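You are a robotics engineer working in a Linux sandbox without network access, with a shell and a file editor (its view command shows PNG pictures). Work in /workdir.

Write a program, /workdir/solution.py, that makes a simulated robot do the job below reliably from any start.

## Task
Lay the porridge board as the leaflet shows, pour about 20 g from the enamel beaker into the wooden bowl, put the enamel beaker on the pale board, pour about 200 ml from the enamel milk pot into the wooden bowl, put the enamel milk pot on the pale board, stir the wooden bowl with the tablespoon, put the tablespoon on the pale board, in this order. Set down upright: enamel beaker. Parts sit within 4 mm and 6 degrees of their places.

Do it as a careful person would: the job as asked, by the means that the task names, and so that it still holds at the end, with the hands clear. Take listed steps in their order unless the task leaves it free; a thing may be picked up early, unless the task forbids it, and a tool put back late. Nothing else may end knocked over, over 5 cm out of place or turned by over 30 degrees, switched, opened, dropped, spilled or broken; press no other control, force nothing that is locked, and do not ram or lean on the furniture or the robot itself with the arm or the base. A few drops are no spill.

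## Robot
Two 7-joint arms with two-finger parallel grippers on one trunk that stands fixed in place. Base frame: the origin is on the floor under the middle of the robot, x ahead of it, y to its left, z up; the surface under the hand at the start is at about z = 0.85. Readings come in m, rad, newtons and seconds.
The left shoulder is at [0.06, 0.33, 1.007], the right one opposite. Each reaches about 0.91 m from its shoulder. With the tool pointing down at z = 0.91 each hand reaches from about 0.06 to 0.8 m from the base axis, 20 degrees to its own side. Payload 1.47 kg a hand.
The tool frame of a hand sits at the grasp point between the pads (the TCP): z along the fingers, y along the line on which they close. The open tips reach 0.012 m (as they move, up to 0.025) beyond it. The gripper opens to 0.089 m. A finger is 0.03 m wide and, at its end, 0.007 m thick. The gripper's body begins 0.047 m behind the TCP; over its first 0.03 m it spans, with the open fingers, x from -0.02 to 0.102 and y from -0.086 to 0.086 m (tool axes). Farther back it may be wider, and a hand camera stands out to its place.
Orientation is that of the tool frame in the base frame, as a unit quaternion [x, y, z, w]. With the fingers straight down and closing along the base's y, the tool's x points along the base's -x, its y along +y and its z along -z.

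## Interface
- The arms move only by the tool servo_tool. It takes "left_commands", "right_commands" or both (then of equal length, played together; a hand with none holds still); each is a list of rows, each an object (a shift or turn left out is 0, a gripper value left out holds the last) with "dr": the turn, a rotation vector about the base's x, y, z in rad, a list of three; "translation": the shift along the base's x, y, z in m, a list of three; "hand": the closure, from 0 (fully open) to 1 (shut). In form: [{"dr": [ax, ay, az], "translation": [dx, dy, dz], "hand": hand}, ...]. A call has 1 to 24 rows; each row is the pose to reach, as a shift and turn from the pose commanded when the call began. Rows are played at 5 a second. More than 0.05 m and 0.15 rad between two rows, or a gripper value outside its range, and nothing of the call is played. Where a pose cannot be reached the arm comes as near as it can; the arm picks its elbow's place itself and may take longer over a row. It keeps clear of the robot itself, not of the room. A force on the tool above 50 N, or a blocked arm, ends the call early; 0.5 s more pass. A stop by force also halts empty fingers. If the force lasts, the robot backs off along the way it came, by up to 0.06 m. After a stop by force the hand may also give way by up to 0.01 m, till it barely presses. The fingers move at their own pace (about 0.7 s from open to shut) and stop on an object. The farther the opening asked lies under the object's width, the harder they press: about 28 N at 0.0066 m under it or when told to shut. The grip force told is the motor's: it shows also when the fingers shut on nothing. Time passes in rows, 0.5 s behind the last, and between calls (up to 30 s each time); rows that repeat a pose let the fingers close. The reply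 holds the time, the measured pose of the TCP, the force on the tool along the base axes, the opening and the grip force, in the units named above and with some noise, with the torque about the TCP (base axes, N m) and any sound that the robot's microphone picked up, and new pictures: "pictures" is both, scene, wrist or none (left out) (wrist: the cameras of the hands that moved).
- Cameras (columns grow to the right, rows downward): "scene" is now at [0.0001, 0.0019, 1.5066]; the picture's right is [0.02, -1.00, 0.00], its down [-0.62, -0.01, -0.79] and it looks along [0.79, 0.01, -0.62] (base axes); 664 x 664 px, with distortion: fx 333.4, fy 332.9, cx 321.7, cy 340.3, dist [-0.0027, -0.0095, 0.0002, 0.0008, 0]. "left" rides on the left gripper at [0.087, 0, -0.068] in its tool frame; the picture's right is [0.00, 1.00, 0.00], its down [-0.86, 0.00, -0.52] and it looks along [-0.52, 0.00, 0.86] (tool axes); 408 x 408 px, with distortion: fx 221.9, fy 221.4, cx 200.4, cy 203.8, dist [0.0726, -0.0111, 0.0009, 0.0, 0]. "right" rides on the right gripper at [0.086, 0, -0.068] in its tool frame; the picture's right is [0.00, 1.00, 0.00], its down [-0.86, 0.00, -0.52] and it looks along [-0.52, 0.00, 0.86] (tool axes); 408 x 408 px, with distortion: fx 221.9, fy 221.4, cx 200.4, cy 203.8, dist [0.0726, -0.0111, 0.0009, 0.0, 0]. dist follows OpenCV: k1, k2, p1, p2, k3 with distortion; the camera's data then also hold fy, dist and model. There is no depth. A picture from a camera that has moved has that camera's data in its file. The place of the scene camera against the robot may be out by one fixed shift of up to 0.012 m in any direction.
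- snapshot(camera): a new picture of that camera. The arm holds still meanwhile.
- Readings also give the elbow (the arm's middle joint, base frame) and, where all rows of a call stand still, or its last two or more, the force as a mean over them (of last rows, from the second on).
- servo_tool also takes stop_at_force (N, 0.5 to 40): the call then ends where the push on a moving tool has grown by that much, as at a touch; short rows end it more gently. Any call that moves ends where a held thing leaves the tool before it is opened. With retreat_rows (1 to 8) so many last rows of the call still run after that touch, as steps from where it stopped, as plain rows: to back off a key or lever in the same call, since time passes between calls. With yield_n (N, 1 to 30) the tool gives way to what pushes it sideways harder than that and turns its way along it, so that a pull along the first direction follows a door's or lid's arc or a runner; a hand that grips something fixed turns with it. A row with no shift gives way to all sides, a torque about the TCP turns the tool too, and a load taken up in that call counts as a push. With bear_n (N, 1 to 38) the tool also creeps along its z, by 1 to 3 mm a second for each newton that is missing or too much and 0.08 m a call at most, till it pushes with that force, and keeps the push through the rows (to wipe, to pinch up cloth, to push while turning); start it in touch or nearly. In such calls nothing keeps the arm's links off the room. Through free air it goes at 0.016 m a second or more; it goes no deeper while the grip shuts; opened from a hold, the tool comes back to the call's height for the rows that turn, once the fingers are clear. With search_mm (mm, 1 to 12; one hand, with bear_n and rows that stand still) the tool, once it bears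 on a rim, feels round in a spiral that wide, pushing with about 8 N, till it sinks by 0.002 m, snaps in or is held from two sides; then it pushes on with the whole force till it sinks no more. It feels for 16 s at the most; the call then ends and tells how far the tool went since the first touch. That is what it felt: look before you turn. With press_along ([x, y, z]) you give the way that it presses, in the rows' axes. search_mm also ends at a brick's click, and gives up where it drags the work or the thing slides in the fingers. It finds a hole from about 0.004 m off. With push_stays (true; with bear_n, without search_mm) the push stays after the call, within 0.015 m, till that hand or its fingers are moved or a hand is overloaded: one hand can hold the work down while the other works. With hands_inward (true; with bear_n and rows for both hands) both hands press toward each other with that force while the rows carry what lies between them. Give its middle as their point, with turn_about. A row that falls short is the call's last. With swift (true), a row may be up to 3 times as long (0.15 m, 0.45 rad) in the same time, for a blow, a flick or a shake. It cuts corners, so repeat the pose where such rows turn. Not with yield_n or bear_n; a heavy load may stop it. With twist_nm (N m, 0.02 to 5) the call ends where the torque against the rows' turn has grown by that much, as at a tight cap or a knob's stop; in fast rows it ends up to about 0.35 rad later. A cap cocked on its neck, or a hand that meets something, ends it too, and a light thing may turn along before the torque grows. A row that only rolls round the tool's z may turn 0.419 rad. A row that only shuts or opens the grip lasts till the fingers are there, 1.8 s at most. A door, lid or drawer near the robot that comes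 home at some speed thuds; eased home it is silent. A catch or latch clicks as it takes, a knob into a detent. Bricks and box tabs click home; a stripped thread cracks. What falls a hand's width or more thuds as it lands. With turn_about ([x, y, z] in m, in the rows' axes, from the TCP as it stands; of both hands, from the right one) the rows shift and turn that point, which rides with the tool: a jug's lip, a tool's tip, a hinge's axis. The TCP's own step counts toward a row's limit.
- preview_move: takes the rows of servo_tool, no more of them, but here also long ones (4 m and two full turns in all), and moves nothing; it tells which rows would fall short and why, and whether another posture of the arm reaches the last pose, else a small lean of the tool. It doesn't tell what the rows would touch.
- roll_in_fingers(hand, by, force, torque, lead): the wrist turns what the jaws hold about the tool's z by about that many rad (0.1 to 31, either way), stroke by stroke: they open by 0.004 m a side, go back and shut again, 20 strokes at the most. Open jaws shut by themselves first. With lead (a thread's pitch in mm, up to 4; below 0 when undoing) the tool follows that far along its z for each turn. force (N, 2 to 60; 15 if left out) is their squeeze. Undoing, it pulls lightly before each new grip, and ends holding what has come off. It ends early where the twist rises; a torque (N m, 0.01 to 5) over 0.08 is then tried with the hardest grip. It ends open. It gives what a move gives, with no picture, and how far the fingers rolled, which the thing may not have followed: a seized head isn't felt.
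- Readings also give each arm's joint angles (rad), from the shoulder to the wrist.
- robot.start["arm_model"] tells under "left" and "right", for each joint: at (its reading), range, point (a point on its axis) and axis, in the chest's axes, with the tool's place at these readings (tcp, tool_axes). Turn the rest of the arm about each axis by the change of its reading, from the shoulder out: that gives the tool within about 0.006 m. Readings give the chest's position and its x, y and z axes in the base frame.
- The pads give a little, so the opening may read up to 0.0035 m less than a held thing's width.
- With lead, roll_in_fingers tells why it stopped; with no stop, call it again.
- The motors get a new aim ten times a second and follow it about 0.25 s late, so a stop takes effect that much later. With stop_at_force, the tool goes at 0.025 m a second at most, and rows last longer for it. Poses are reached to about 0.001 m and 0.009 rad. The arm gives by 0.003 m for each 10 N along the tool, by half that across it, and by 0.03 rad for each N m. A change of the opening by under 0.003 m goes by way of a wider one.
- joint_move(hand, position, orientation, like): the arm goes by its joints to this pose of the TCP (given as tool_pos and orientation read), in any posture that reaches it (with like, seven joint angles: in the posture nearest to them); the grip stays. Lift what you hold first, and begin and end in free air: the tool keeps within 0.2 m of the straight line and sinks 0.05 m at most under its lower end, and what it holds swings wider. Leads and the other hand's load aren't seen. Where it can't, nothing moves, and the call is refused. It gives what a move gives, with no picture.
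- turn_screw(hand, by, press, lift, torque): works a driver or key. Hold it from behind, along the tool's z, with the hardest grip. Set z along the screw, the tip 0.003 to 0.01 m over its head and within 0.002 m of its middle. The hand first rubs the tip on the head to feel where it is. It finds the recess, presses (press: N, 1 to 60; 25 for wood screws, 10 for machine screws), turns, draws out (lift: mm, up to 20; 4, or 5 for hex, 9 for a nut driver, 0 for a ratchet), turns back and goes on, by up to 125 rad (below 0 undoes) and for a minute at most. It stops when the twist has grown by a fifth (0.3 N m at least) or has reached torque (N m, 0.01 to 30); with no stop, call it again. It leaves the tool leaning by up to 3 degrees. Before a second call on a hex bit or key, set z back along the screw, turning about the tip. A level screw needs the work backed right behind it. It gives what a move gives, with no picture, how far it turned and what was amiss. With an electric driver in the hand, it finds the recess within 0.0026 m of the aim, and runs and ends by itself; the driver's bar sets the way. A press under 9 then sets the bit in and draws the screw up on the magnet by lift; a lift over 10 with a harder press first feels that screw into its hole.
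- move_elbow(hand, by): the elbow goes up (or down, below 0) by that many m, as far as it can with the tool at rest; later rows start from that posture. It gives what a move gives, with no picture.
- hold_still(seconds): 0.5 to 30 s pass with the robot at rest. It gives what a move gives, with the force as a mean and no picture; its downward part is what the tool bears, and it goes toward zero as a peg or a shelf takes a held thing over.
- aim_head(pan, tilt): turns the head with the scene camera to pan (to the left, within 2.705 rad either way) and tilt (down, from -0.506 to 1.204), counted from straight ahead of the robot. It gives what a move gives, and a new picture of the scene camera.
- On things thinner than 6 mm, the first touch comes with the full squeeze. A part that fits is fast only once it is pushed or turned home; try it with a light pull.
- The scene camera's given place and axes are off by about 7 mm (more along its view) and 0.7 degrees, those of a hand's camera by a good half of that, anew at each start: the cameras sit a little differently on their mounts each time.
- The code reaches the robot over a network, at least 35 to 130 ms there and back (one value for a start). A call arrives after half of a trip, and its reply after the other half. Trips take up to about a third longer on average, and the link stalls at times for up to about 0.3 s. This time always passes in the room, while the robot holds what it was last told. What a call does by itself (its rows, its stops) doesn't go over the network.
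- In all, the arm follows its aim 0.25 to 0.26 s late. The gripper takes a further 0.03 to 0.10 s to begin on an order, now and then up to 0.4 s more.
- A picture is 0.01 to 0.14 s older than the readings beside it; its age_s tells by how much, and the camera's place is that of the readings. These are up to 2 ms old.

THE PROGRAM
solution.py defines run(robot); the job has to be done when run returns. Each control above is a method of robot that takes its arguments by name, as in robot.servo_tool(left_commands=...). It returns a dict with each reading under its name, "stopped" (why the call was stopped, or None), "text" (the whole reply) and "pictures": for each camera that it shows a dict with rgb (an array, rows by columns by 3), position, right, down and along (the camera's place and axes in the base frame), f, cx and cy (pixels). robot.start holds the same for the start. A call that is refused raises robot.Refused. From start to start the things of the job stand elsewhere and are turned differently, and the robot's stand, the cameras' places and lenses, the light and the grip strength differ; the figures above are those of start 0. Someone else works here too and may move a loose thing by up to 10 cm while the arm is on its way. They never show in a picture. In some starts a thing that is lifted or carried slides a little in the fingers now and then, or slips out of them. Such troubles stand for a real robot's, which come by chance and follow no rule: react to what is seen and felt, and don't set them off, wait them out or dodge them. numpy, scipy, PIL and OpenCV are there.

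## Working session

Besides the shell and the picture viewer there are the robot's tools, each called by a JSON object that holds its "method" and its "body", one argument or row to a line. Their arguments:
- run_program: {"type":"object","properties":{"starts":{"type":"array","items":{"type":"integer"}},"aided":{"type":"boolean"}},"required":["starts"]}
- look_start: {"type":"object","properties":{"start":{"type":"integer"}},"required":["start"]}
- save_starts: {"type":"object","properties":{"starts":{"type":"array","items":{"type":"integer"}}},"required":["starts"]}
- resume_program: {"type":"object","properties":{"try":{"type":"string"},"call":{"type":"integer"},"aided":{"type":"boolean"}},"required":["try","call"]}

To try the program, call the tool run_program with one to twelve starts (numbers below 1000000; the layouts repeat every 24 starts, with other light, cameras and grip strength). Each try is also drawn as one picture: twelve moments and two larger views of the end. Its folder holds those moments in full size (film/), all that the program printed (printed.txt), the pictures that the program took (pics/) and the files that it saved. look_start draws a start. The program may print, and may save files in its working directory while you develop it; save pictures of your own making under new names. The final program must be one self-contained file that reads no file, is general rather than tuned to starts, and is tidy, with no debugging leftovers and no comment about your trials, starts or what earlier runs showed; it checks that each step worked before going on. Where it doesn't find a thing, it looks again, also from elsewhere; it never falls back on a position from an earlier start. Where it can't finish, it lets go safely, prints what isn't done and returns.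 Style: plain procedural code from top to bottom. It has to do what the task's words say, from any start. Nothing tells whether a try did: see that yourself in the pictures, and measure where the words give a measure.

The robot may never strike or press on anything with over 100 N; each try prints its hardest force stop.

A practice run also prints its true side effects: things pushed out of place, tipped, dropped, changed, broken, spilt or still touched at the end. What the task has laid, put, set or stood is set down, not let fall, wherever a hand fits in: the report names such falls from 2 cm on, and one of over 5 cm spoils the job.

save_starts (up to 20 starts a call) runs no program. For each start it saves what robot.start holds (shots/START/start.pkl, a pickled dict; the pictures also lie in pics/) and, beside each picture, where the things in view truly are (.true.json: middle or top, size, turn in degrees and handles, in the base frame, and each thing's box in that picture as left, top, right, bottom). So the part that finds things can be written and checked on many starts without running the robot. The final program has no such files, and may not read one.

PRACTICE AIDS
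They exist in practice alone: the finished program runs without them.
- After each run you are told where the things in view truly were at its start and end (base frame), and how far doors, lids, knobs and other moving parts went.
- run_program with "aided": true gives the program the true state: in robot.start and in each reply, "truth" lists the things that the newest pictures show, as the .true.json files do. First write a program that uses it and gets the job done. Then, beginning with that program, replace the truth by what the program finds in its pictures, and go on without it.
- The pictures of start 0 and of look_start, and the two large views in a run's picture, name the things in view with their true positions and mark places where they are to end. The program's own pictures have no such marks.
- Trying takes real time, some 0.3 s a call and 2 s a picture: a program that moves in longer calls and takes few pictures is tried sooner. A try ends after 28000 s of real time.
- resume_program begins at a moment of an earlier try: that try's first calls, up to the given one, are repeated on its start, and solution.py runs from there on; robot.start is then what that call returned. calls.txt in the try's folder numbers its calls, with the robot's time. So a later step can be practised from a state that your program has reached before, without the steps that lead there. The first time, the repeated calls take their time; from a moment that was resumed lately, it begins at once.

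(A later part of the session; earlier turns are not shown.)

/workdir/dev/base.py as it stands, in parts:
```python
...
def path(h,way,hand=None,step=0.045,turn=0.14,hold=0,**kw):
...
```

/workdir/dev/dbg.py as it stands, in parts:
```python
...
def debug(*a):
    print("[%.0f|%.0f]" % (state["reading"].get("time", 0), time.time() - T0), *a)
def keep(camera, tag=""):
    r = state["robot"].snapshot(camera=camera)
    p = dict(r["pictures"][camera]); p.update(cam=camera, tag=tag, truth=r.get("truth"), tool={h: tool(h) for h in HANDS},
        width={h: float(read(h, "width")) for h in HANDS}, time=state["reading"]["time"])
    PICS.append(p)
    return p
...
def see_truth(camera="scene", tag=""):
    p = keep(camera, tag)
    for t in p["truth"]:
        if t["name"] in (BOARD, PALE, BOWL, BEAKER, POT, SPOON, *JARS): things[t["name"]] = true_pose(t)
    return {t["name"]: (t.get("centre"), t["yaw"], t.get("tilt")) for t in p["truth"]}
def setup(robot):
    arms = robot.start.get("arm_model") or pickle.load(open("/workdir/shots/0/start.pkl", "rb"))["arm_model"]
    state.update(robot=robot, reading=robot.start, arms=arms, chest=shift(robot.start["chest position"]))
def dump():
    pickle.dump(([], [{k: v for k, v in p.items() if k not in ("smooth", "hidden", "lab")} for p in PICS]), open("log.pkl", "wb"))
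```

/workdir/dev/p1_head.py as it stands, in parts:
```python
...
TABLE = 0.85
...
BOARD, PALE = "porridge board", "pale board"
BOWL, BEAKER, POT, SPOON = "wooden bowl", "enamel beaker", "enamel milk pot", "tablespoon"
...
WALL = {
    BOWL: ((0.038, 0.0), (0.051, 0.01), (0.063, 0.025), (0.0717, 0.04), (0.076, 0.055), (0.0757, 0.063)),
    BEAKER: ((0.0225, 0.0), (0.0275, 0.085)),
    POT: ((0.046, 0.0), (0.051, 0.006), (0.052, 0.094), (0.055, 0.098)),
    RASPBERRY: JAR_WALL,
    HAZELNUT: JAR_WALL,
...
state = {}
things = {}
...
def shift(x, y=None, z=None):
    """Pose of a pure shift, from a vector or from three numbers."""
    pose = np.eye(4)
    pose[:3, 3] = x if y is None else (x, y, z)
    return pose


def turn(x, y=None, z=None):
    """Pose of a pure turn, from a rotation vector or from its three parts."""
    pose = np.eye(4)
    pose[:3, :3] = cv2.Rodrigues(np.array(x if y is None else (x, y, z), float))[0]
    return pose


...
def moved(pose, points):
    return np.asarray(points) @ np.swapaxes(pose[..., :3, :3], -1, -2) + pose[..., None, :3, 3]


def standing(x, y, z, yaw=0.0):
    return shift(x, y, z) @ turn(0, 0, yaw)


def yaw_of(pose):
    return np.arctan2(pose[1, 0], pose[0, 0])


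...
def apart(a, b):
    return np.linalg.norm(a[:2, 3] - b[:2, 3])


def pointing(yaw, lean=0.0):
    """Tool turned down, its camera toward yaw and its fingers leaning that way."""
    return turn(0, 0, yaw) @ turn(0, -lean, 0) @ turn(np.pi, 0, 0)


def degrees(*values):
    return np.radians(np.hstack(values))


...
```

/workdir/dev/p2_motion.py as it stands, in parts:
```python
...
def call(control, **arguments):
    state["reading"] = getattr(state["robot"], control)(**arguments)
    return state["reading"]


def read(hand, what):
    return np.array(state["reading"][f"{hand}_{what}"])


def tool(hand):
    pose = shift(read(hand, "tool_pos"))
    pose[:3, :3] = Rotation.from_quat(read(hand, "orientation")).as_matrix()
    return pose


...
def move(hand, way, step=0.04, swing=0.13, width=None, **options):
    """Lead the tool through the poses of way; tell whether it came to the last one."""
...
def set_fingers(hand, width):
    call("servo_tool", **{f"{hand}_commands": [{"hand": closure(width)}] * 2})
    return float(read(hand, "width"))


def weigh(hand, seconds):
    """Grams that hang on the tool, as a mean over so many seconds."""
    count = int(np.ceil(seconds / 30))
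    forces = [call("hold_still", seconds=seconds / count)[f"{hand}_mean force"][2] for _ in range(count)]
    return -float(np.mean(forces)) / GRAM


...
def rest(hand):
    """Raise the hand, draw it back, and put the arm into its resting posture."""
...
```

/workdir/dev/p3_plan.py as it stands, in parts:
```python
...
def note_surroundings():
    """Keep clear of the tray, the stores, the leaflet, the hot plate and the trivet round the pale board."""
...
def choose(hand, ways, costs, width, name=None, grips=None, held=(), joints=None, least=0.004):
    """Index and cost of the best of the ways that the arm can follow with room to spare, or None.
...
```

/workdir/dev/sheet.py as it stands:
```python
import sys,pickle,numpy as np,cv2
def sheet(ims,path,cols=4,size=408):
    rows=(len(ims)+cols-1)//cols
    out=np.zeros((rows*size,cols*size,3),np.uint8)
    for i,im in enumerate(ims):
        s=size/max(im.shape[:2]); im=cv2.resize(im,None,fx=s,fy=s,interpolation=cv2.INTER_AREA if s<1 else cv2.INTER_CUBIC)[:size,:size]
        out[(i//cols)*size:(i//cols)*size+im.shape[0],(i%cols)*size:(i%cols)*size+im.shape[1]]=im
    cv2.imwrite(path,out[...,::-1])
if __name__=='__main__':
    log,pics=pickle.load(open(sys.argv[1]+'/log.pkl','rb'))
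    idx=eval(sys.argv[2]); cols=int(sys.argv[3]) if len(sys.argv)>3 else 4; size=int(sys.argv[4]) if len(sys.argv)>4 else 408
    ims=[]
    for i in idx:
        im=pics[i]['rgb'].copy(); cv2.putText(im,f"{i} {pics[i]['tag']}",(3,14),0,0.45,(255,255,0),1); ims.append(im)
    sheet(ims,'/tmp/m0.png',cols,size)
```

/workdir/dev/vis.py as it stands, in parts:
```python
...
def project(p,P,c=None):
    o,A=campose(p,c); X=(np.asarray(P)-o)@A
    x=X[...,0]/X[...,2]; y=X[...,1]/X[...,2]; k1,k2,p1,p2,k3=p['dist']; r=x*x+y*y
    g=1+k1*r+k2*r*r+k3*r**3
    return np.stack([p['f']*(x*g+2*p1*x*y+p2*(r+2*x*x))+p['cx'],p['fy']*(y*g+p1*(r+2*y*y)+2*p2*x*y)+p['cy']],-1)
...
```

```bash
cd /workdir; d=$(ls -d runs/* | tail -1); cut -c1-200 $d/printed.txt
```

```text
[3|3] [-0.461 -0.895  0.002  2.197  0.007  1.501 -0.461]
[6|6] [-0.459 -0.901  0.003  2.203  0.007  1.499 -0.456]
[8|15] a
[38|39] b
[38|42] chose left wooden bowl cost 0.26 room 0.030 arm 0.182 margin 0.62 jerk 0.11 reach 0.334 of 89
plan time 2.7076222896575928
grasp [0.4682 0.3551 0.9089] [ 0.2501 -0.2333 -0.9397] [ 0.682   0.7314 -0.    ]
[48|59] closed 0.0068 27.5 [-0.4 -0.3  1. ] [0.04 0.04 0.  ]
([0.523, 0.305, 0.883], -88.0, 2)
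[60|73] weight 146.78899082568807 [0.1  0.08 0.01] 0.0068
([0.522, 0.306, 0.932], -89.0, 2)
([0.518, 0.095, 0.927], -89.0, 2) [0.52  0.098 0.857]
[62|84] no way right None 1 1
[66|90] move ended left stopped in row 10 (left hand): the force on the tool changed by as much as was asked; the commanded pose now lies on the row's line, as far along as the tool got 0.008875697751
[66|90] down [0.001  0.002  0.0019] [-0.3 -0.6  1.4] [0.02 0.02 0.02]
([0.52, 0.1, 0.89], -89.0, 2)
([0.521, 0.099, 0.889], -89.0, 0) [0.52  0.098 0.857]
[73|105] chose left raspberry jar cost 0.85 room 0.027 arm 0.134 margin 0.92 jerk 0.15 reach 0.577 of 16
plan time 2.5676231384277344
grasp [0.7049 0.3028 0.9047] [ 0.1333 -0.2219 -0.9659] [ 0.4975 -0.828   0.2588]
[86|122] closed 0.0481 27.8 [0.5 0.4 0.1] [ 0.01 -0.03  0.  ]
([0.705, 0.301, 0.887], 106.0, 0)
[98|140] weight 131.49847094801225 [-0.01 -0.02  0.05] 0.0481
([0.703, 0.302, 0.972], 106.0, 0)
([0.561, -0.03, 0.972], 106.0, 0) [ 0.562 -0.034  0.857]
[105|156] move ended left stopped in row 8 (left hand): the force on the tool changed by as much as was asked; the commanded pose now lies on the row's line, as far along as the tool got 0.00732450681
[105|156] down [-0.0008 -0.0007  0.0011] [ 0.3 -1.9 -1.9] [-0.16 -0.05  0.03]
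([0.56, -0.033, 0.884], 106.0, 0)
([0.561, -0.033, 0.883], 106.0, 0) [ 0.562 -0.034  0.857]
[112|171] chose left hazelnut jar cost 1.50 room 0.024 arm 0.115 margin 0.86 jerk 0.20 reach 0.572 of 35
plan time 2.2628591060638428
grasp [0.78   0.1692 0.9039] [ 0.4993 -0.0262 -0.866 ] [ 0.8648 -0.0453  0.5   ]
[125|189] closed 0.0476 27.7 [-0.1 -0.2  0.4] [-0.05 -0.04 -0.03]
([0.784, 0.168, 0.887], 147.0, 0)
[138|209] weight 128.44036697247708 [0.03 0.02 0.03] 0.0476
([0.786, 0.169, 0.972], 147.0, 1)
([0.479, -0.033, 0.971], 177.0, 0) [ 0.478 -0.033  0.857]
[145|228] move ended left stopped in row 5 (left hand): the force on the tool changed by as much as was asked; the commanded pose now lies on the row's line, as far along as the tool got 0.01819904272
[145|228] down [-0.0007 -0.0004  0.0117] [-0.5 -0.6 -0.2] [-0.04 -0.01 -0.01]
([0.478, -0.033, 0.89], 179.0, 0)
([0.476, -0.032, 0.883], 176.0, 0) [ 0.478 -0.033  0.857]
```

```bash
cd /workdir; python3 -c "
import pickle
l,p=pickle.load(open('runs/006_start0/log.pkl','rb')); print([(i,x['cam'][0],x['tag']) for i,x in enumerate(p)])"; python3 dev/sheet.py runs/006_start0 "[1,4,6,7,9,11,14,16,18,21,26,28]" 4 380
```

```text
[(0, 's', ''), (1, 'l', 'wooden bowl pre'), (2, 's', ''), (3, 'l', 'wooden bowl open'), (4, 'l', 'wooden bowl closed'), (5, 'l', 'wooden bowl lifted'), (6, 'l', 'wooden bowl over'), (7, 's', 'wooden bowl over'), (8, 'l', 'wooden bowl down'), (9, 'l', 'wooden bowl left'), (10, 's', ''), (11, 'l', 'raspberry jar pre'), (12, 's', ''), (13, 'l', 'raspberry jar open'), (14, 'l', 'raspberry jar closed'), (15, 'l', 'raspberry jar lifted'), (16, 'l', 'raspberry jar over'), (17, 's', 'raspberry jar over'), (18, 'l', 'raspberry jar down'), (19, 'l', 'raspberry jar left'), (20, 's', ''), (21, 'l', 'hazelnut jar pre'),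 (22, 's', ''), (23, 'l', 'hazelnut jar open'), (24, 'l', 'hazelnut jar closed'), (25, 'l', 'hazelnut jar lifted'), (26, 'l', 'hazelnut jar over'), (27, 's', 'hazelnut jar over'), (28, 'l', 'hazelnut jar down'), (29, 'l', 'hazelnut jar left'), (30, 's', '')]
```

View /tmp/m0.png

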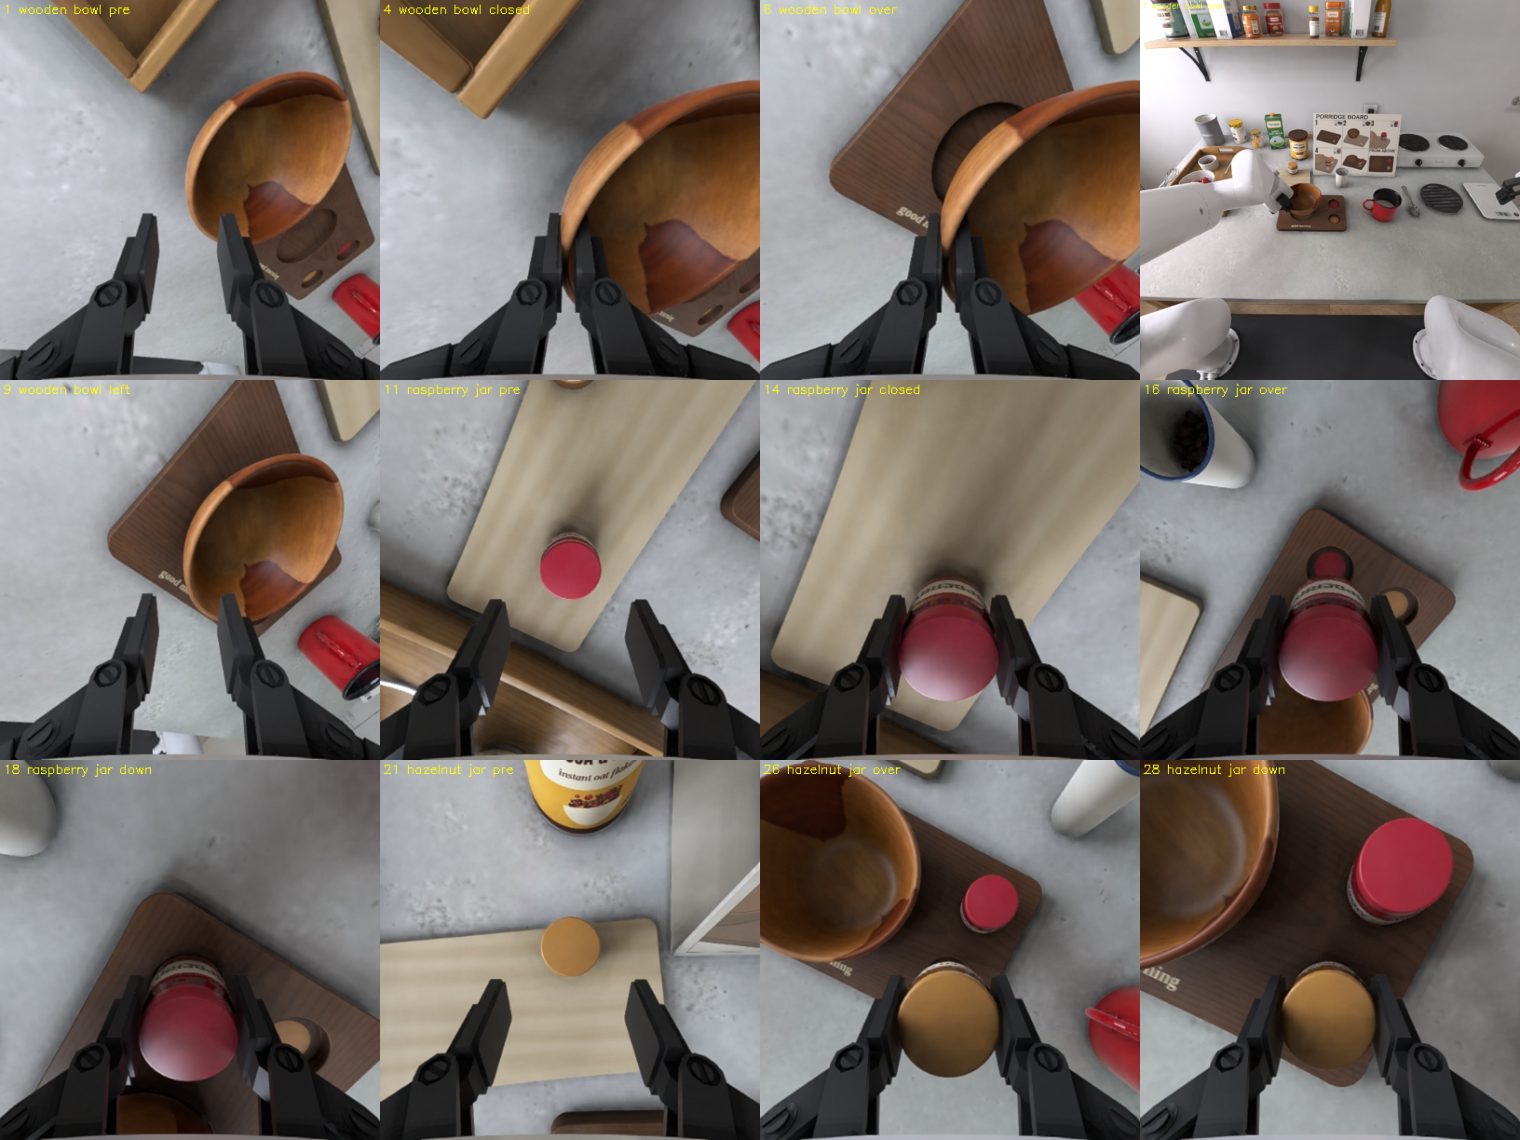

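```bash
cd /workdir; tail -3 runs/006_start0/calls.txt; cat > dev/e4.py <<'EOF'
def run(robot):
    setup(robot)
    try: go()
    finally: dump()
def raised(T,z):
    T=T.copy(); T[2,3]=z; return T
def grasps(name):
    out=[]
    for a in degrees(np.arange(0,360,15)):
        if name==BEAKER:
            for l in (50,60,70): out.append((things[name]@shift(0,0,0.062)@pointing(a,np.radians(l))@shift(0,0,-0.006),abs(l-60)/30))
        if name==POT and 0.9<abs((a+np.pi)%(2*np.pi)-np.pi)<2.3:
            for s in (1,-1):
                for l in (0,20): out.append((things[name]@turn(0,0,a)@shift(0.0515,0,0.084)@pointing(s*np.pi/2,np.radians(l))@shift(0,0,-0.008),l/40))
    return out
def lip_frame(name,grip):
    t=np.linalg.inv(grip); d=-t[:2,3] if name==POT else t[:2,2]
    r,h=WALL[name][-1]
    return turn(0,0,np.arctan2(d[1],d[0]))@shift(r,0,h)
def pour_pose(name,grip,phi,tilt):
    t=np.degrees(tilt)
    if name==POT: back=np.interp(t,[0,45,75],[0.05,0.035,0.025]); up=np.interp(t,[0,25,45,75],[0.185,0.16,0.115,0.09])
    else: back=np.interp(t,[0,60,130],[0.02,0.015,0.0]); up=np.interp(t,[0,60,100,130],[0.175,0.125,0.105,0.12])
    lip=standing(*things[BOWL][:3,3],phi)@shift(-back,0,up)@turn(0,tilt,0)
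    return lip@np.linalg.inv(grip@lip_frame(name,grip))
def take(hand,name,tails,width):
    ways=[];costs=[];grips=[];opts=[]
    for g,c in grasps(name):
        grip=np.linalg.inv(g)@things[name]
        for tail,tc,o in tails(grip):
            ways.append([g@shift(0,0,-0.08) if name==POT else shift(0,0,0.04)@g@shift(0,0,-0.04),g,shift(0,0,0.02)@g]+tail); costs.append(c+tc); grips.append(grip); opts.append(o)
    r=choose(hand,ways,costs,width,name,np.array(grips),range(2,len(ways[0])))
    if r is None: return None
    k=r[0]; w=ways[k]; print('grasp',w[1][:3,3],w[1][:3,2],w[1][:3,0],opts[k])
    was=things[name]; move(hand,w[:1],width=width); a=tool(hand)
    for i in range(3): call('servo_tool',**{hand+'_commands':[{}]}); print('settle',(tool(hand)-a)[:3,3]*1000,(tool(hand)-w[0])[:3,3]*1000)
    see_truth(hand,name+' pre')
    if apart(was,things[name])>0.003:
        debug('moved',name,things[name][:3,3]); return take(hand,name,tails,width)
    move(hand,w[1:2],step=0.02,stop_at_force=6)
    debug('closed',set_fingers(hand,0),read(hand,'grip_force'))
    move(hand,w[2:3],step=0.02); print(see_truth(hand,name+' lifted').get(name))
    return w,grips[k],opts[k]
def relay(name,width):
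    def tails(grip):
        back=np.linalg.inv(grip)
        for dy in degrees(np.arange(-120,121,30)):
            for x,y in ((0.36,-0.05),(0.33,0.05),(0.33,0.15)):
                end=standing(x,y,TABLE,yaw_of(things[name])+dy)
                yield [raised(things[name],0.975)@back,raised(end,0.975)@back,end@back],0.2*abs(dy)-2*y,None
    w,grip,_=take('right',name,tails,width)
    move('right',w[3:5]+[shift(0,0,0.012)@w[5]],step=0.025,swing=0.1); print(see_truth('right',name+' over').get(name))
    move('right',[shift(0,0,-0.01)@w[5]],step=0.003,stop_at_force=4); debug('down',tool('right')[:3,3]-w[5][:3,3],read('right','wrist_force'))
    set_fingers('right',width); move('right',[tool('right')@shift(0,0,-0.08)]); rest('right'); print(see_truth().get(name))
def pour(name,width,tilts,key):
    def tails(grip):
        for phi in degrees(np.arange(0,360,20)):
            yield [raised(things[name],0.945)@np.linalg.inv(grip)]+[pour_pose(name,grip,phi,t) for t in degrees(key)],0,phi
    r=take('left',name,tails,width)
    if r is None:
        relay(name,width); r=take('left',name,tails,width)
    w,grip,phi=r; h='left'
    move(h,w[3:5],step=0.025,swing=0.1); debug('full',weigh(h,30),read(h,'ft_torque'),read(h,'width')); keep('scene','before')
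    last=0
    for t in tilts:
        move(h,[pour_pose(name,grip,phi,np.radians(u)) for u in np.linspace(last,t,2+int(abs(t-last)/15))[1:]],swing=0.05 if t-last>10 else 0.02); last=t
        g=weigh(h,6 if name==BEAKER else 3); debug(t,round(g,1),read(h,'width'),state['reading'].get('sound'),see_truth(h,f'{name} {t}').get(name))
    keep('scene','tilted')
    move(h,[pour_pose(name,grip,phi,np.radians(u)) for u in np.linspace(last,0,8)[1:]],swing=0.08); debug('after',weigh(h,30)); keep(h,'after')
    ways=[];costs=[];back=np.linalg.inv(grip); now=tool(h)@grip
    for dy in degrees(np.arange(-180,181,20)):
        for u in (-0.1,0.1):
            end=standing(*moved(things[PALE],[(u,0,0.011)])[0],yaw_of(now)+dy)
            ways.append([raised(end,0.945)@back,end@back]); costs.append(0.2*abs(dy))
    k,c=choose(h,ways,costs,width,name,grip,(0,1)); w=ways[k]
    move(h,[w[0],shift(0,0,0.012)@w[1]],step=0.025,swing=0.1)
    move(h,[shift(0,0,-0.01)@w[1]],step=0.003,stop_at_force=4); debug('down',tool(h)[:3,3]-w[1][:3,3],read(h,'wrist_force'))
    set_fingers(h,width); move(h,[shift(0,0,0.04)@tool(h)@shift(0,0,-0.04) if name==BEAKER else tool(h)@shift(0,0,-0.06)]); rest(h); print(see_truth().get(name))
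def go():
    see_truth(); note_surroundings()
    pour(BEAKER,0.085,(70,80,88,94,100,105,110,115,120,125,130),(0,45,90,130))
    pour(POT,0.035,(35,44,48,52,56,60,64,68,71),(0,25,50,80))
EOF
cat dev/p1_head.py dev/p2_motion.py dev/p3_plan.py dev/dbg.py dev/e4.py > solution.py
```

```text
69 150.2 s servo_tool
70 153.0 s joint_move
71 153.1 s snapshot
```

{"method": "resume_program", "body": {
  "try": "006_start0",
  "call": 70,
  "aided": true
}}

```text
start 0: the program crashed; ended at 169 s after 10 calls; force stops 0; side effects: flake beaker is still touched; picture: runs/007_start0/film.png
truly, at the start (base frame, m): porridge board middle [0.52, 0.058, 0.858], turned -90.0 degrees; wooden bowl middle [0.523, 0.304, 0.882], turned -88.0 degrees; raspberry jar middle [0.706, 0.301, 0.887], turned 106.0 degrees; hazelnut jar middle [0.784, 0.169, 0.887], turned 147.0 degrees; enamel beaker middle [0.698, -0.073, 0.893], turned -10.0 degrees; pale board top [0.727, 0.239, 0.861], turned -87.0 degrees; enamel milk pot middle [0.518, -0.221, 0.9], turned 93.0 degrees; tablespoon middle [0.594, -0.38, 0.859], turned 179.0 degrees
truly, at the end (base frame, m): porridge board middle [0.52, 0.058, 0.858], turned -90.0 degrees; wooden bowl middle [0.522, 0.1, 0.889], turned -88.0 degrees; raspberry jar middle [0.561, -0.033, 0.883], turned 105.0 degrees; hazelnut jar middle [0.478, -0.033, 0.883], turned -179.0 degrees; enamel beaker middle [0.698, -0.074, 0.911], turned -11.0 degrees; enamel milk pot middle [0.518, -0.221, 0.9], turned 93.0 degrees; tablespoon middle [0.594, -0.38, 0.859], turned 179.0 degrees; porridge leaflet middle [0.859, -0.147, 0.983], turned -92.0 degrees; pale board middle [0.727, 0.239, 0.855], turned -87.0 degrees; cereal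 tin middle [0.945, 0.15, 0.92], turned -84.0 degrees; cereal tin lid middle [0.945, 0.15, 0.989], turned -84.0 degrees; left hot plate heat dial middle [0.828, -0.49, 0.893], turned to 210.0 degrees (shut 210.0, open 0.0)
truly, parts that move: left hot plate heat dial turns from 210 (shut) to 0 (open) degrees: 210 at the start, 210 to 210 on the way, 210 at the end
[151|213] chose left enamel beaker cost 2.34 room 0.015 arm 0.078 margin 0.72 jerk 0.20 reach 0.546 of 23
grasp [ 0.6962 -0.0681  0.9155] [ 0.2962 -0.8138 -0.5   ] [ 0.171  -0.4698  0.866 ] 4.1887902047863905
settle [0.  0.2 0.3] [ 2.1251 -0.8347 -0.8   ]
settle [0.  0.2 0.3] [ 2.1251 -0.8347 -0.8   ]
settle [0.1 0.2 0.3] [ 2.2251 -0.8347 -0.8   ]
[168|238] closed 0.0544 27.6
Traceback (most recent call last):
  File "solution.py", line 415, in run
    try: go()
         ~~^^
  File "solution.py", line 493, in go
    pour(BEAKER,0.085,(70,80,88,94,100,105,110,115,120,125,130),(0,45,90,130))
    ~~~~^^^^^^^^^^^^^^^^^^^^^^^^^^^^^^^^^^^^^^^^^^^^^^^^^^^^^^^^^^^^^^^^^^^^^^
  File "solution.py", line 471, in pour
    r=take('left',name,tails,width)
  File "solution.py", line 454, in take
    move(hand,w[2:3],step=0.02); print(see_truth(hand,name+' lifted').get(name))
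                                       ~~~~~~~~~^^^^^^^^^^^^^^^^^^^^^
  File "solution.py", line 407, in see_truth
    return {t["name"]: (t.get("centre"), t["yaw"], t.get("tilt")) for t in p["truth"]}
                                         ~^^^^^^^
KeyError: 'yaw'
```

```bash
cd /workdir; d=$(ls -d runs/* | tail -1); cut -c1-170 $d/printed.txt | head -40
```

```text
[151|213] chose left enamel beaker cost 2.34 room 0.015 arm 0.078 margin 0.72 jerk 0.20 reach 0.546 of 23
grasp [ 0.6962 -0.0681  0.9155] [ 0.2962 -0.8138 -0.5   ] [ 0.171  -0.4698  0.866 ] 4.1887902047863905
settle [0.  0.2 0.3] [ 2.1251 -0.8347 -0.8   ]
settle [0.  0.2 0.3] [ 2.1251 -0.8347 -0.8   ]
settle [0.1 0.2 0.3] [ 2.2251 -0.8347 -0.8   ]
[168|238] closed 0.0544 27.6
Traceback (most recent call last):
  File "solution.py", line 415, in run
    try: go()
         ~~^^
  File "solution.py", line 493, in go
    pour(BEAKER,0.085,(70,80,88,94,100,105,110,115,120,125,130),(0,45,90,130))
    ~~~~^^^^^^^^^^^^^^^^^^^^^^^^^^^^^^^^^^^^^^^^^^^^^^^^^^^^^^^^^^^^^^^^^^^^^^
  File "solution.py", line 471, in pour
    r=take('left',name,tails,width)
  File "solution.py", line 454, in take
    move(hand,w[2:3],step=0.02); print(see_truth(hand,name+' lifted').get(name))
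                                       ~~~~~~~~~^^^^^^^^^^^^^^^^^^^^^
  File "solution.py", line 407, in see_truth
    return {t["name"]: (t.get("centre"), t["yaw"], t.get("tilt")) for t in p["truth"]}
                                         ~^^^^^^^
KeyError: 'yaw'
```

```bash
cd /workdir; python3 -c "
import pickle
l,p=pickle.load(open('runs/007_start0/log.pkl','rb'))
for x in p[-2:]:
  for t in x['truth']: print(t)"; sed -i 's/return {t\["name"\]: (t.get("centre"), t\["yaw"\], t.get("tilt")) for t in p\["truth"\]}/return {t["name"]: (t.get("centre"), t.get("yaw"), t.get("tilt")) for t in p["truth"]}/' dev/dbg.py; cat dev/p1_head.py dev/p2_motion.py dev/p3_plan.py dev/dbg.py dev/e4.py > solution.py
```

```text
{'name': 'porridge board', 'centre': [0.52, 0.058, 0.858], 'size': [0.28, 0.19, 0.016], 'yaw': -90.0, 'tilt': 0, 'foot_top_z': [0.85, 0.866]}
{'name': 'wooden bowl', 'centre': [0.522, 0.1, 0.889], 'size': [0.154, 0.154, 0.063], 'yaw': -88.0, 'tilt': 0, 'foot_top_z': [0.857, 0.92]}
{'name': 'raspberry jar', 'centre': [0.561, -0.033, 0.883], 'size': [0.048, 0.048, 0.052], 'yaw': 105.0, 'tilt': 0, 'foot_top_z': [0.857, 0.909]}
{'name': 'hazelnut jar', 'centre': [0.478, -0.033, 0.883], 'size': [0.048, 0.048, 0.052], 'yaw': -179.0, 'tilt': 0, 'foot_top_z': [0.857, 0.909]}
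{'name': 'enamel beaker', 'centre': [0.698, -0.073, 0.893], 'size': [0.056, 0.056, 0.085], 'yaw': -10.0, 'tilt': 0, 'foot_top_z': [0.85, 0.935]}
{'name': 'pale board', 'top': [0.727, 0.239, 0.861], 'size': [0.32, 0.15], 'yaw': -87.0}
{'name': 'enamel milk pot', 'centre': [0.518, -0.221, 0.9], 'size': [0.15, 0.11, 0.1], 'yaw': 93.0, 'tilt': 0, 'foot_top_z': [0.85, 0.95], 'handles': [[0.515, -0.152, 0.914]]}
{'name': 'tablespoon', 'centre': [0.594, -0.38, 0.859], 'size': [0.198, 0.041, 0.019], 'yaw': 179.0, 'tilt': 0, 'foot_top_z': [0.85, 0.869], 'handles': [[0.624, -0.381, 0.859]]}
{'name': 'porridge leaflet', 'centre': [0.859, -0.147, 0.983], 'size': [0.42, 0.193, 0.265], 'yaw': -92.0, 'tilt': 0, 'foot_top_z': [0.85, 1.115]}
{'name': 'pale board', 'centre': [0.727, 0.239, 0.855], 'size': [0.32, 0.15, 0.011], 'yaw': -87.0, 'tilt': 0, 'foot_top_z': [0.85, 0.861]}
{'name': 'cereal tin lid', 'centre': [0.945, 0.15, 0.989], 'size': [0.107, 0.106, 0.01], 'yaw': -84.0, 'tilt': 0, 'foot_top_z': [0.984, 0.994]}
{'name': 'cereal tin', 'centre': [0.945, 0.15, 0.92], 'size': [0.099, 0.098, 0.14], 'yaw': -84.0, 'tilt': 0, 'foot_top_z': [0.85, 0.99]}
{'name': 'porridge board', 'centre': [0.52, 0.058, 0.858], 'size': [0.28, 0.19, 0.016], 'yaw': -90.0, 'tilt': 0, 'foot_top_z': [0.85, 0.866]}
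{'name': 'wooden bowl', 'centre': [0.522, 0.1, 0.889], 'size': [0.154, 0.154, 0.063], 'yaw': -88.0, 'tilt': 0, 'foot_top_z': [0.857, 0.92]}
{'name': 'raspberry jar', 'centre': [0.561, -0.033, 0.883], 'size': [0.048, 0.048, 0.052], 'yaw': 105.0, 'tilt': 0, 'foot_top_z': [0.857, 0.909]}
{'name': 'hazelnut jar', 'centre': [0.478, -0.033, 0.883], 'size': [0.048, 0.048, 0.052], 'yaw': -179.0, 'tilt': 0, 'foot_top_z': [0.857, 0.909]}
{'name': 'enamel beaker', 'centre': [0.698, -0.074, 0.911], 'size': [0.056, 0.056, 0.085], 'yaw': -11.0, 'tilt': 0, 'foot_top_z': [0.868, 0.954]}
{'name': 'pale board', 'top': [0.727, 0.239, 0.861], 'size': [0.32, 0.15], 'yaw': -87.0}
{'name': 'enamel milk pot', 'centre': [0.518, -0.221, 0.9], 'size': [0.15, 0.11, 0.1], 'yaw': 93.0, 'tilt': 0, 'foot_top_z': [0.85, 0.95], 'handles': [[0.515, -0.152, 0.914]]}
{'name': 'tablespoon', 'centre': [0.594, -0.38, 0.859], 'size': [0.198, 0.041, 0.019], 'yaw': 179.0, 'tilt': 0, 'foot_top_z': [0.85, 0.869], 'handles': [[0.624, -0.381, 0.859]]}
{'name': 'porridge leaflet', 'centre': [0.859, -0.147, 0.983], 'size': [0.42, 0.193, 0.265], 'yaw': -92.0, 'tilt': 0, 'foot_top_z': [0.85, 1.115]}
{'name': 'pale board', 'centre': [0.727, 0.239, 0.855], 'size': [0.32, 0.15, 0.011], 'yaw': -87.0, 'tilt': 0, 'foot_top_z': [0.85, 0.861]}
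{'name': 'cereal tin', 'centre': [0.945, 0.15, 0.92], 'size': [0.099, 0.098, 0.14], 'yaw': -84.0, 'tilt': 0, 'foot_top_z': [0.85, 0.99]}
{'name': 'cereal tin lid', 'centre': [0.945, 0.15, 0.989], 'size': [0.107, 0.106, 0.01], 'yaw': -84.0, 'tilt': 0, 'foot_top_z': [0.984, 0.994]}
{'name': 'left hot plate heat dial', 'centre': [0.828, -0.49, 0.893], 'handles': [[0.83, -0.49, 0.893]], 'moves': 'turns', 'axis': [-0.98, 0.0, 0.18], 'pivot': [0.839, -0.49, 0.891], 'now': 210.0, 'shut_open': [210.0, 0.0]}
```

{"method": "resume_program", "body": {
  "try": "006_start0",
  "call": 70,
  "aided": true
}}

```text
start 0: the program ran to its end; ended at 502 s after 109 calls; force stops 0; side effects: spilled 5 ml or g; something was spilt; picture: runs/008_start0/film.png
truly, at the start (base frame, m): porridge board middle [0.52, 0.058, 0.858], turned -90.0 degrees; wooden bowl middle [0.523, 0.304, 0.882], turned -88.0 degrees; raspberry jar middle [0.706, 0.301, 0.887], turned 106.0 degrees; hazelnut jar middle [0.784, 0.169, 0.887], turned 147.0 degrees; enamel beaker middle [0.698, -0.073, 0.893], turned -10.0 degrees; pale board top [0.727, 0.239, 0.861], turned -87.0 degrees; enamel milk pot middle [0.518, -0.221, 0.9], turned 93.0 degrees; tablespoon middle [0.594, -0.38, 0.859], turned 179.0 degrees
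truly, at the end (base frame, m): porridge board middle [0.52, 0.058, 0.858], turned -90.0 degrees; wooden bowl middle [0.522, 0.1, 0.889], turned -88.0 degrees; raspberry jar middle [0.561, -0.033, 0.883], turned 105.0 degrees; hazelnut jar middle [0.478, -0.033, 0.883], turned -179.0 degrees; enamel beaker middle [0.732, 0.137, 0.904], turned -23.0 degrees; pale board top [0.727, 0.239, 0.861], turned -87.0 degrees; enamel milk pot middle [0.702, 0.339, 0.911], turned 154.0 degrees; tablespoon middle [0.594, -0.38, 0.859], turned 179.0 degrees; strawberry middle [0.613, 0.572, 0.889], turned -154.0 degrees
truly, parts that move: left hot plate heat dial turns from 210 (shut) to 0 (open) degrees: 210 at the start, 210 to 210 on the way, 210 at the end
.2 0.0534 None ([0.543, 0.137, 0.995], -23.0, 101)
[259|212] 105 108.1 0.0534 None ([0.541, 0.133, 0.999], -20.0, 106)
[267|224] 110 116.2 0.0534 None ([0.539, 0.129, 1.005], -17.0, 111)
[276|252] 115 81.5 0.0534 None ([0.537, 0.126, 1.01], -14.0, 116)
[284|264] 120 87.7 0.0534 None ([0.534, 0.121, 1.015], -12.0, 121)
[292|279] 125 80.5 0.0534 None ([0.533, 0.117, 1.019], -9.0, 126)
[301|292] 130 78.5 0.0534 None ([0.529, 0.113, 1.023], -7.0, 131)
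[340|345] after 73.39449541284404
[340|349] chose left enamel beaker cost 0.23 room 0.028 arm 0.120 margin 0.89 jerk 0.07 reach 0.571 of 7
[346|357] move ended left stopped in row 8 (left hand): the force on the tool changed by as much as was asked; the commanded pose now lies on the row's line, as far along as the tool got 0.005470783628120851 [-0.04   0.742  0.068  1.391  1.147  1.133 -1.99 ]
[346|357] down [-0.0005 -0.0004 -0.005 ] [0.2 0.  0.2]
([0.732, 0.137, 0.904], -23.0, 0)
[354|371] chose left enamel milk pot cost 2.49 room 0.016 arm 0.161 margin 0.85 jerk 0.22 reach 0.609 of 34
grasp [ 0.4675 -0.2409  0.9415] [ 0.0179 -0.3416 -0.9397] [ 0.0492 -0.9384  0.342 ] 0.6981317007977318
settle [0.2 0.2 0.9] [ 1.0579 -0.3886  1.307 ]
settle [0.2 0.1 0.9] [ 1.0579 -0.4886  1.307 ]
settle [0.1 0.1 0.9] [ 0.9579 -0.4886  1.307 ]
[369|390] closed 0.0097 28.1
([0.51, -0.221, 0.915], 97.0, 6)
[404|461] full 491.3353720693171 [-0.16  0.16  0.  ] 0.0087
[411|520] 35 488.3 0.0087 None ([0.42, 0.039, 0.988], 136.0, 39)
[418|578] 44 491.3 0.0084 None ([0.421, 0.039, 0.98], 137.0, 49)
[423|627] 48 497.5 0.0084 None ([0.422, 0.04, 0.981], 137.0, 53)
[428|794] 52 493.4 0.0084 None ([0.424, 0.041, 0.983], 137.0, 57)
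[433|999] 56 477.1 0.0084 None ([0.427, 0.044, 0.986], 136.0, 60)
[438|1229] 60 430.2 0.0084 None ([0.428, 0.045, 0.987], 136.0, 65)
[443|1407] 64 375.1 0.0084 None ([0.431, 0.048, 0.99], 136.0, 69)
[448|1625] 68 352.7 0.0084 None ([0.435, 0.05, 0.991], 136.0, 73)
[453|1817] 71 357.8 0.0084 None ([0.437, 0.052, 0.992], 135.0, 75)
[489|1948] after 331.29459734964325
[489|1951] chose left enamel milk pot cost 0.21 room 0.027 arm 0.152 margin 0.95 jerk 0.11 reach 0.544 of 9
[496|1957] move ended left stopped in row 5 (left hand): the force on the tool changed by as much as was asked; the commanded pose now lies on the row's line, as far along as the tool got 0.017442714528784216 [-0.286  0.37   0.347  1.716  0.03   0.757 -0.463]
[496|1957] down [0.0005 0.0008 0.0068] [ 0.1 -0.3 -2.1]
([0.702, 0.339, 0.911], 154.0, 0)
```

```bash
cd /workdir; d=$(ls -d runs/* | tail -1); cut -c1-170 $d/printed.txt | grep -v settle | head -32
```

```text
[151|8] chose left enamel beaker cost 2.34 room 0.015 arm 0.078 margin 0.72 jerk 0.20 reach 0.546 of 23
grasp [ 0.6962 -0.0681  0.9155] [ 0.2962 -0.8138 -0.5   ] [ 0.171  -0.4698  0.866 ] 4.1887902047863905
[167|25] closed 0.0547 28.1
([0.698, -0.074, 0.911], -10.0, 0)
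[202|79] full 101.93679918450562 [-0.01  0.01 -0.02] 0.0534
[215|126] 70 99.9 0.0534 None ([0.552, 0.152, 0.988], -42.0, 71)
[225|145] 80 109.1 0.0534 None ([0.55, 0.147, 0.99], -36.0, 81)
[234|160] 88 106.0 0.0534 None ([0.547, 0.144, 0.993], -31.0, 89)
[242|181] 94 106.0 0.0534 None ([0.545, 0.139, 0.993], -27.0, 95)
[250|194] 100 117.2 0.0534 None ([0.543, 0.137, 0.995], -23.0, 101)
[259|212] 105 108.1 0.0534 None ([0.541, 0.133, 0.999], -20.0, 106)
[267|224] 110 116.2 0.0534 None ([0.539, 0.129, 1.005], -17.0, 111)
[276|252] 115 81.5 0.0534 None ([0.537, 0.126, 1.01], -14.0, 116)
[284|264] 120 87.7 0.0534 None ([0.534, 0.121, 1.015], -12.0, 121)
[292|279] 125 80.5 0.0534 None ([0.533, 0.117, 1.019], -9.0, 126)
[301|292] 130 78.5 0.0534 None ([0.529, 0.113, 1.023], -7.0, 131)
[340|345] after 73.39449541284404
[340|349] chose left enamel beaker cost 0.23 room 0.028 arm 0.120 margin 0.89 jerk 0.07 reach 0.571 of 7
[346|357] move ended left stopped in row 8 (left hand): the force on the tool changed by as much as was asked; the commanded pose now lies on the row's line, as far along
[346|357] down [-0.0005 -0.0004 -0.005 ] [0.2 0.  0.2]
([0.732, 0.137, 0.904], -23.0, 0)
[354|371] chose left enamel milk pot cost 2.49 room 0.016 arm 0.161 margin 0.85 jerk 0.22 reach 0.609 of 34
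grasp [ 0.4675 -0.2409  0.9415] [ 0.0179 -0.3416 -0.9397] [ 0.0492 -0.9384  0.342 ] 0.6981317007977318
[369|390] closed 0.0097 28.1
([0.51, -0.221, 0.915], 97.0, 6)
[404|461] full 491.3353720693171 [-0.16  0.16  0.  ] 0.0087
[411|520] 35 488.3 0.0087 None ([0.42, 0.039, 0.988], 136.0, 39)
[418|578] 44 491.3 0.0084 None ([0.421, 0.039, 0.98], 137.0, 49)
[423|627] 48 497.5 0.0084 None ([0.422, 0.04, 0.981], 137.0, 53)
[428|794] 52 493.4 0.0084 None ([0.424, 0.041, 0.983], 137.0, 57)
[433|999] 56 477.1 0.0084 None ([0.427, 0.044, 0.986], 136.0, 60)
[438|1229] 60 430.2 0.0084 None ([0.428, 0.045, 0.987], 136.0, 65)
```

```bash
cd /workdir; python3 -c "
import pickle
l,p=pickle.load(open('runs/008_start0/log.pkl','rb')); print([(i,x['cam'][0],x['tag'][-6:]) for i,x in enumerate(p)])"; python3 dev/sheet.py runs/008_start0 "[2,6,8,9,10,11,12,13,14,16,24,25,26,27,28,31]" 4 380
```

```text
[(0, 's', ''), (1, 'l', 'er pre'), (2, 'l', 'lifted'), (3, 's', 'before'), (4, 'l', 'ker 70'), (5, 'l', 'ker 80'), (6, 'l', 'ker 88'), (7, 'l', 'ker 94'), (8, 'l', 'er 100'), (9, 'l', 'er 105'), (10, 'l', 'er 110'), (11, 'l', 'er 115'), (12, 'l', 'er 120'), (13, 'l', 'er 125'), (14, 'l', 'er 130'), (15, 's', 'tilted'), (16, 'l', 'after'), (17, 's', ''), (18, 'l', 'ot pre'), (19, 'l', 'lifted'), (20, 's', 'before'), (21, 'l', 'pot 35'), (22, 'l', 'pot 44'), (23, 'l', 'pot 48'), (24, 'l', 'pot 52'), (25, 'l', 'pot 56'), (26, 'l', 'pot 60'), (27, 'l', 'pot 64'), (28, 'l', 'pot 68'), (29, 'l', 'pot 71'), (30, 's', 'tilted'), (31, 'l', 'after'), (32, 's', '')]
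```

View /tmp/m0.png

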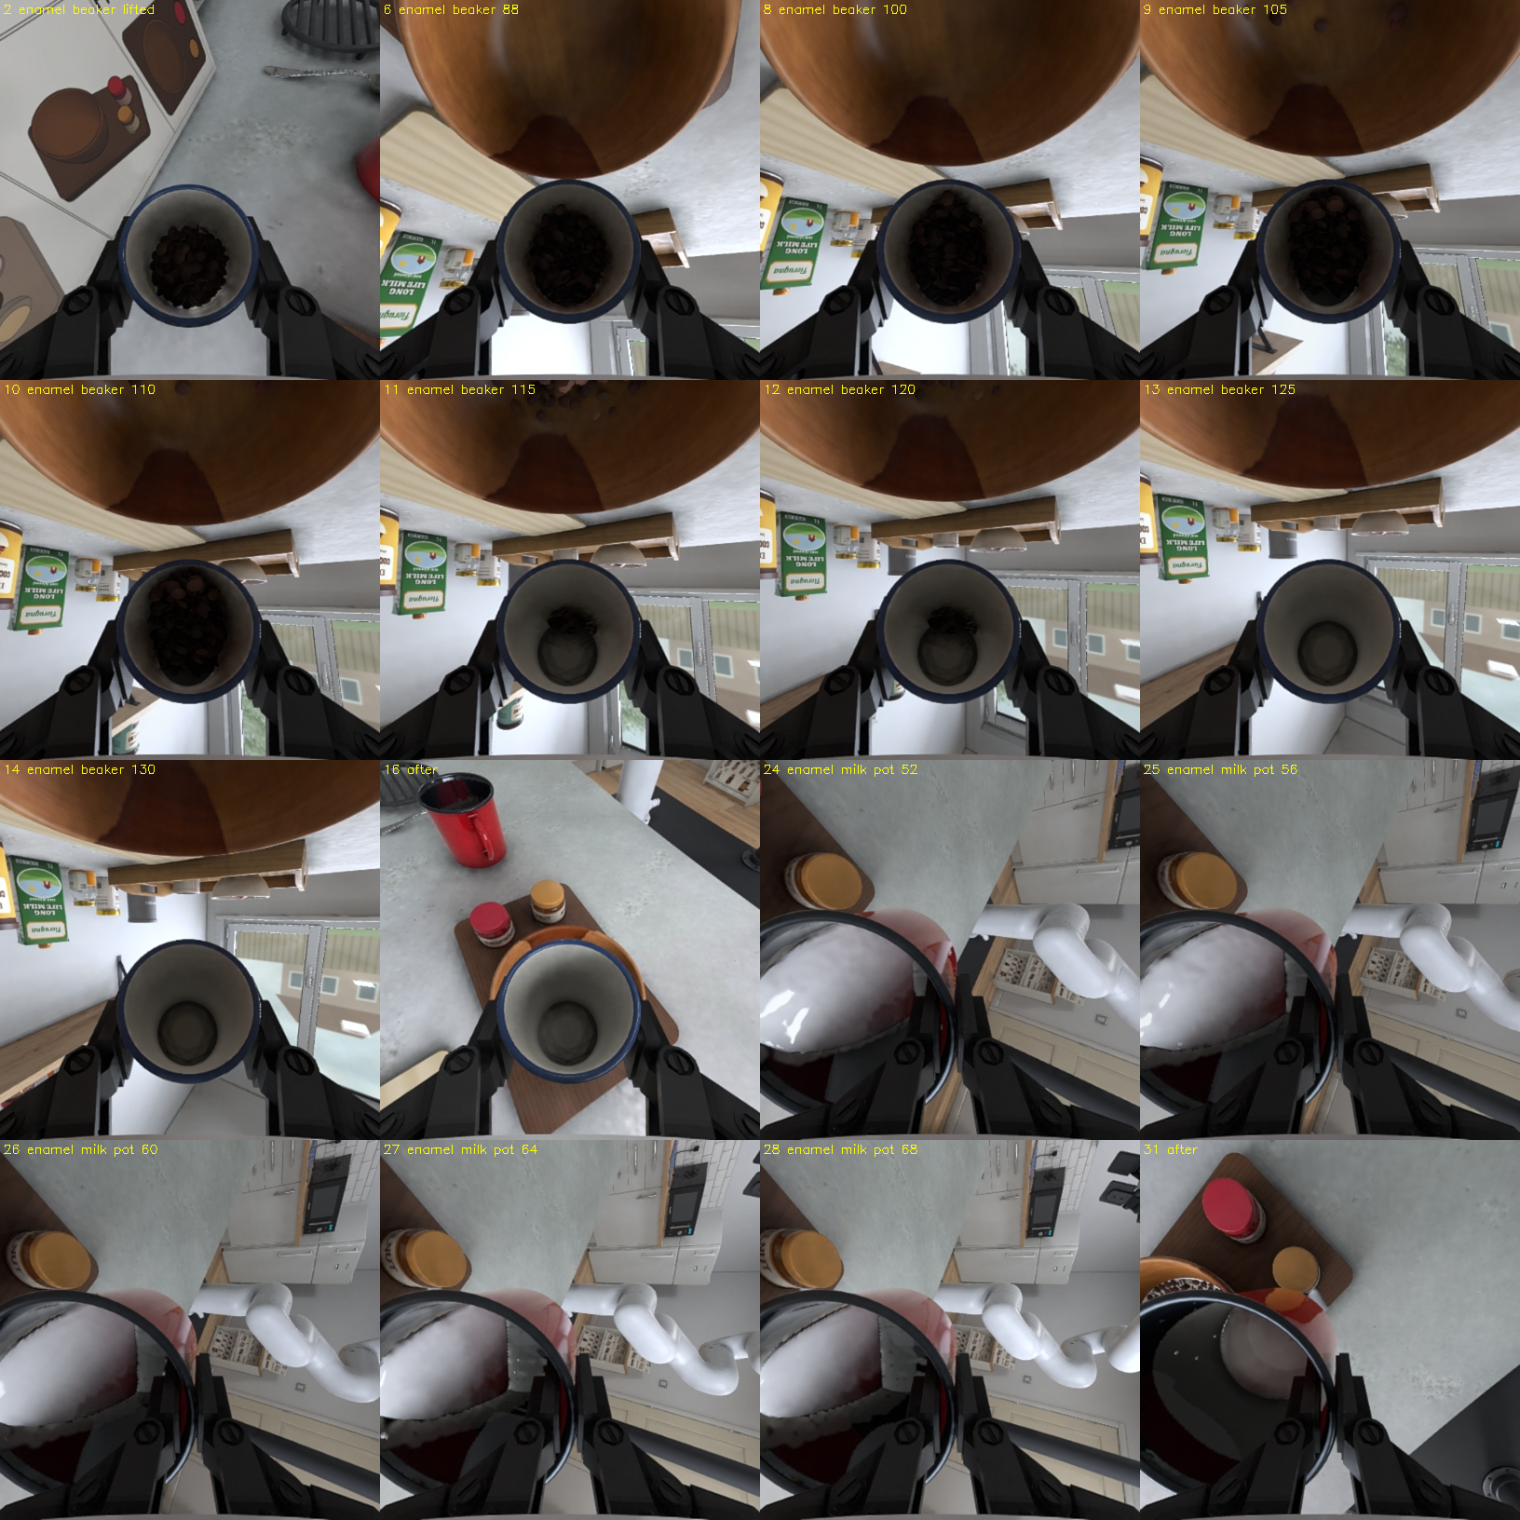

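```bash
cd /workdir; cat > /tmp/a.py <<'EOF'
import sys; sys.path.insert(0,'dev')
from vis import *; from sheet import sheet
log,pics=pickle.load(open('runs/008_start0/log.pkl','rb'))
ims=[]
for i in (15,17,20,30,32):
    p=pics[i]; u,v=project(p,np.array([0.5,0.08,0.9])); ims.append(cv2.getRectSubPix(p['rgb'],(170,170),(u,v)))
f=cv2.imread('runs/008_start0/film.png')[...,::-1]; ims.append(np.ascontiguousarray(f[600:1000,120:520]))
sheet(ims,'/tmp/m0.png',3,510)
EOF
python3 /tmp/a.py; ls runs/008_start0/film; head -5 runs/008_start0/calls.txt
```

```text
00_148s.png
01_160s.png
02_202s.png
03_215s.png
04_242s.png
05_276s.png
06_340s.png
07_373s.png
08_404s.png
09_453s.png
10_489s.png
11_502s.png
1 3.2 s joint_move
2 6.3 s joint_move
3 7.5 s aim_head
4 7.7 s snapshot
5 38.3 s hold_still
```

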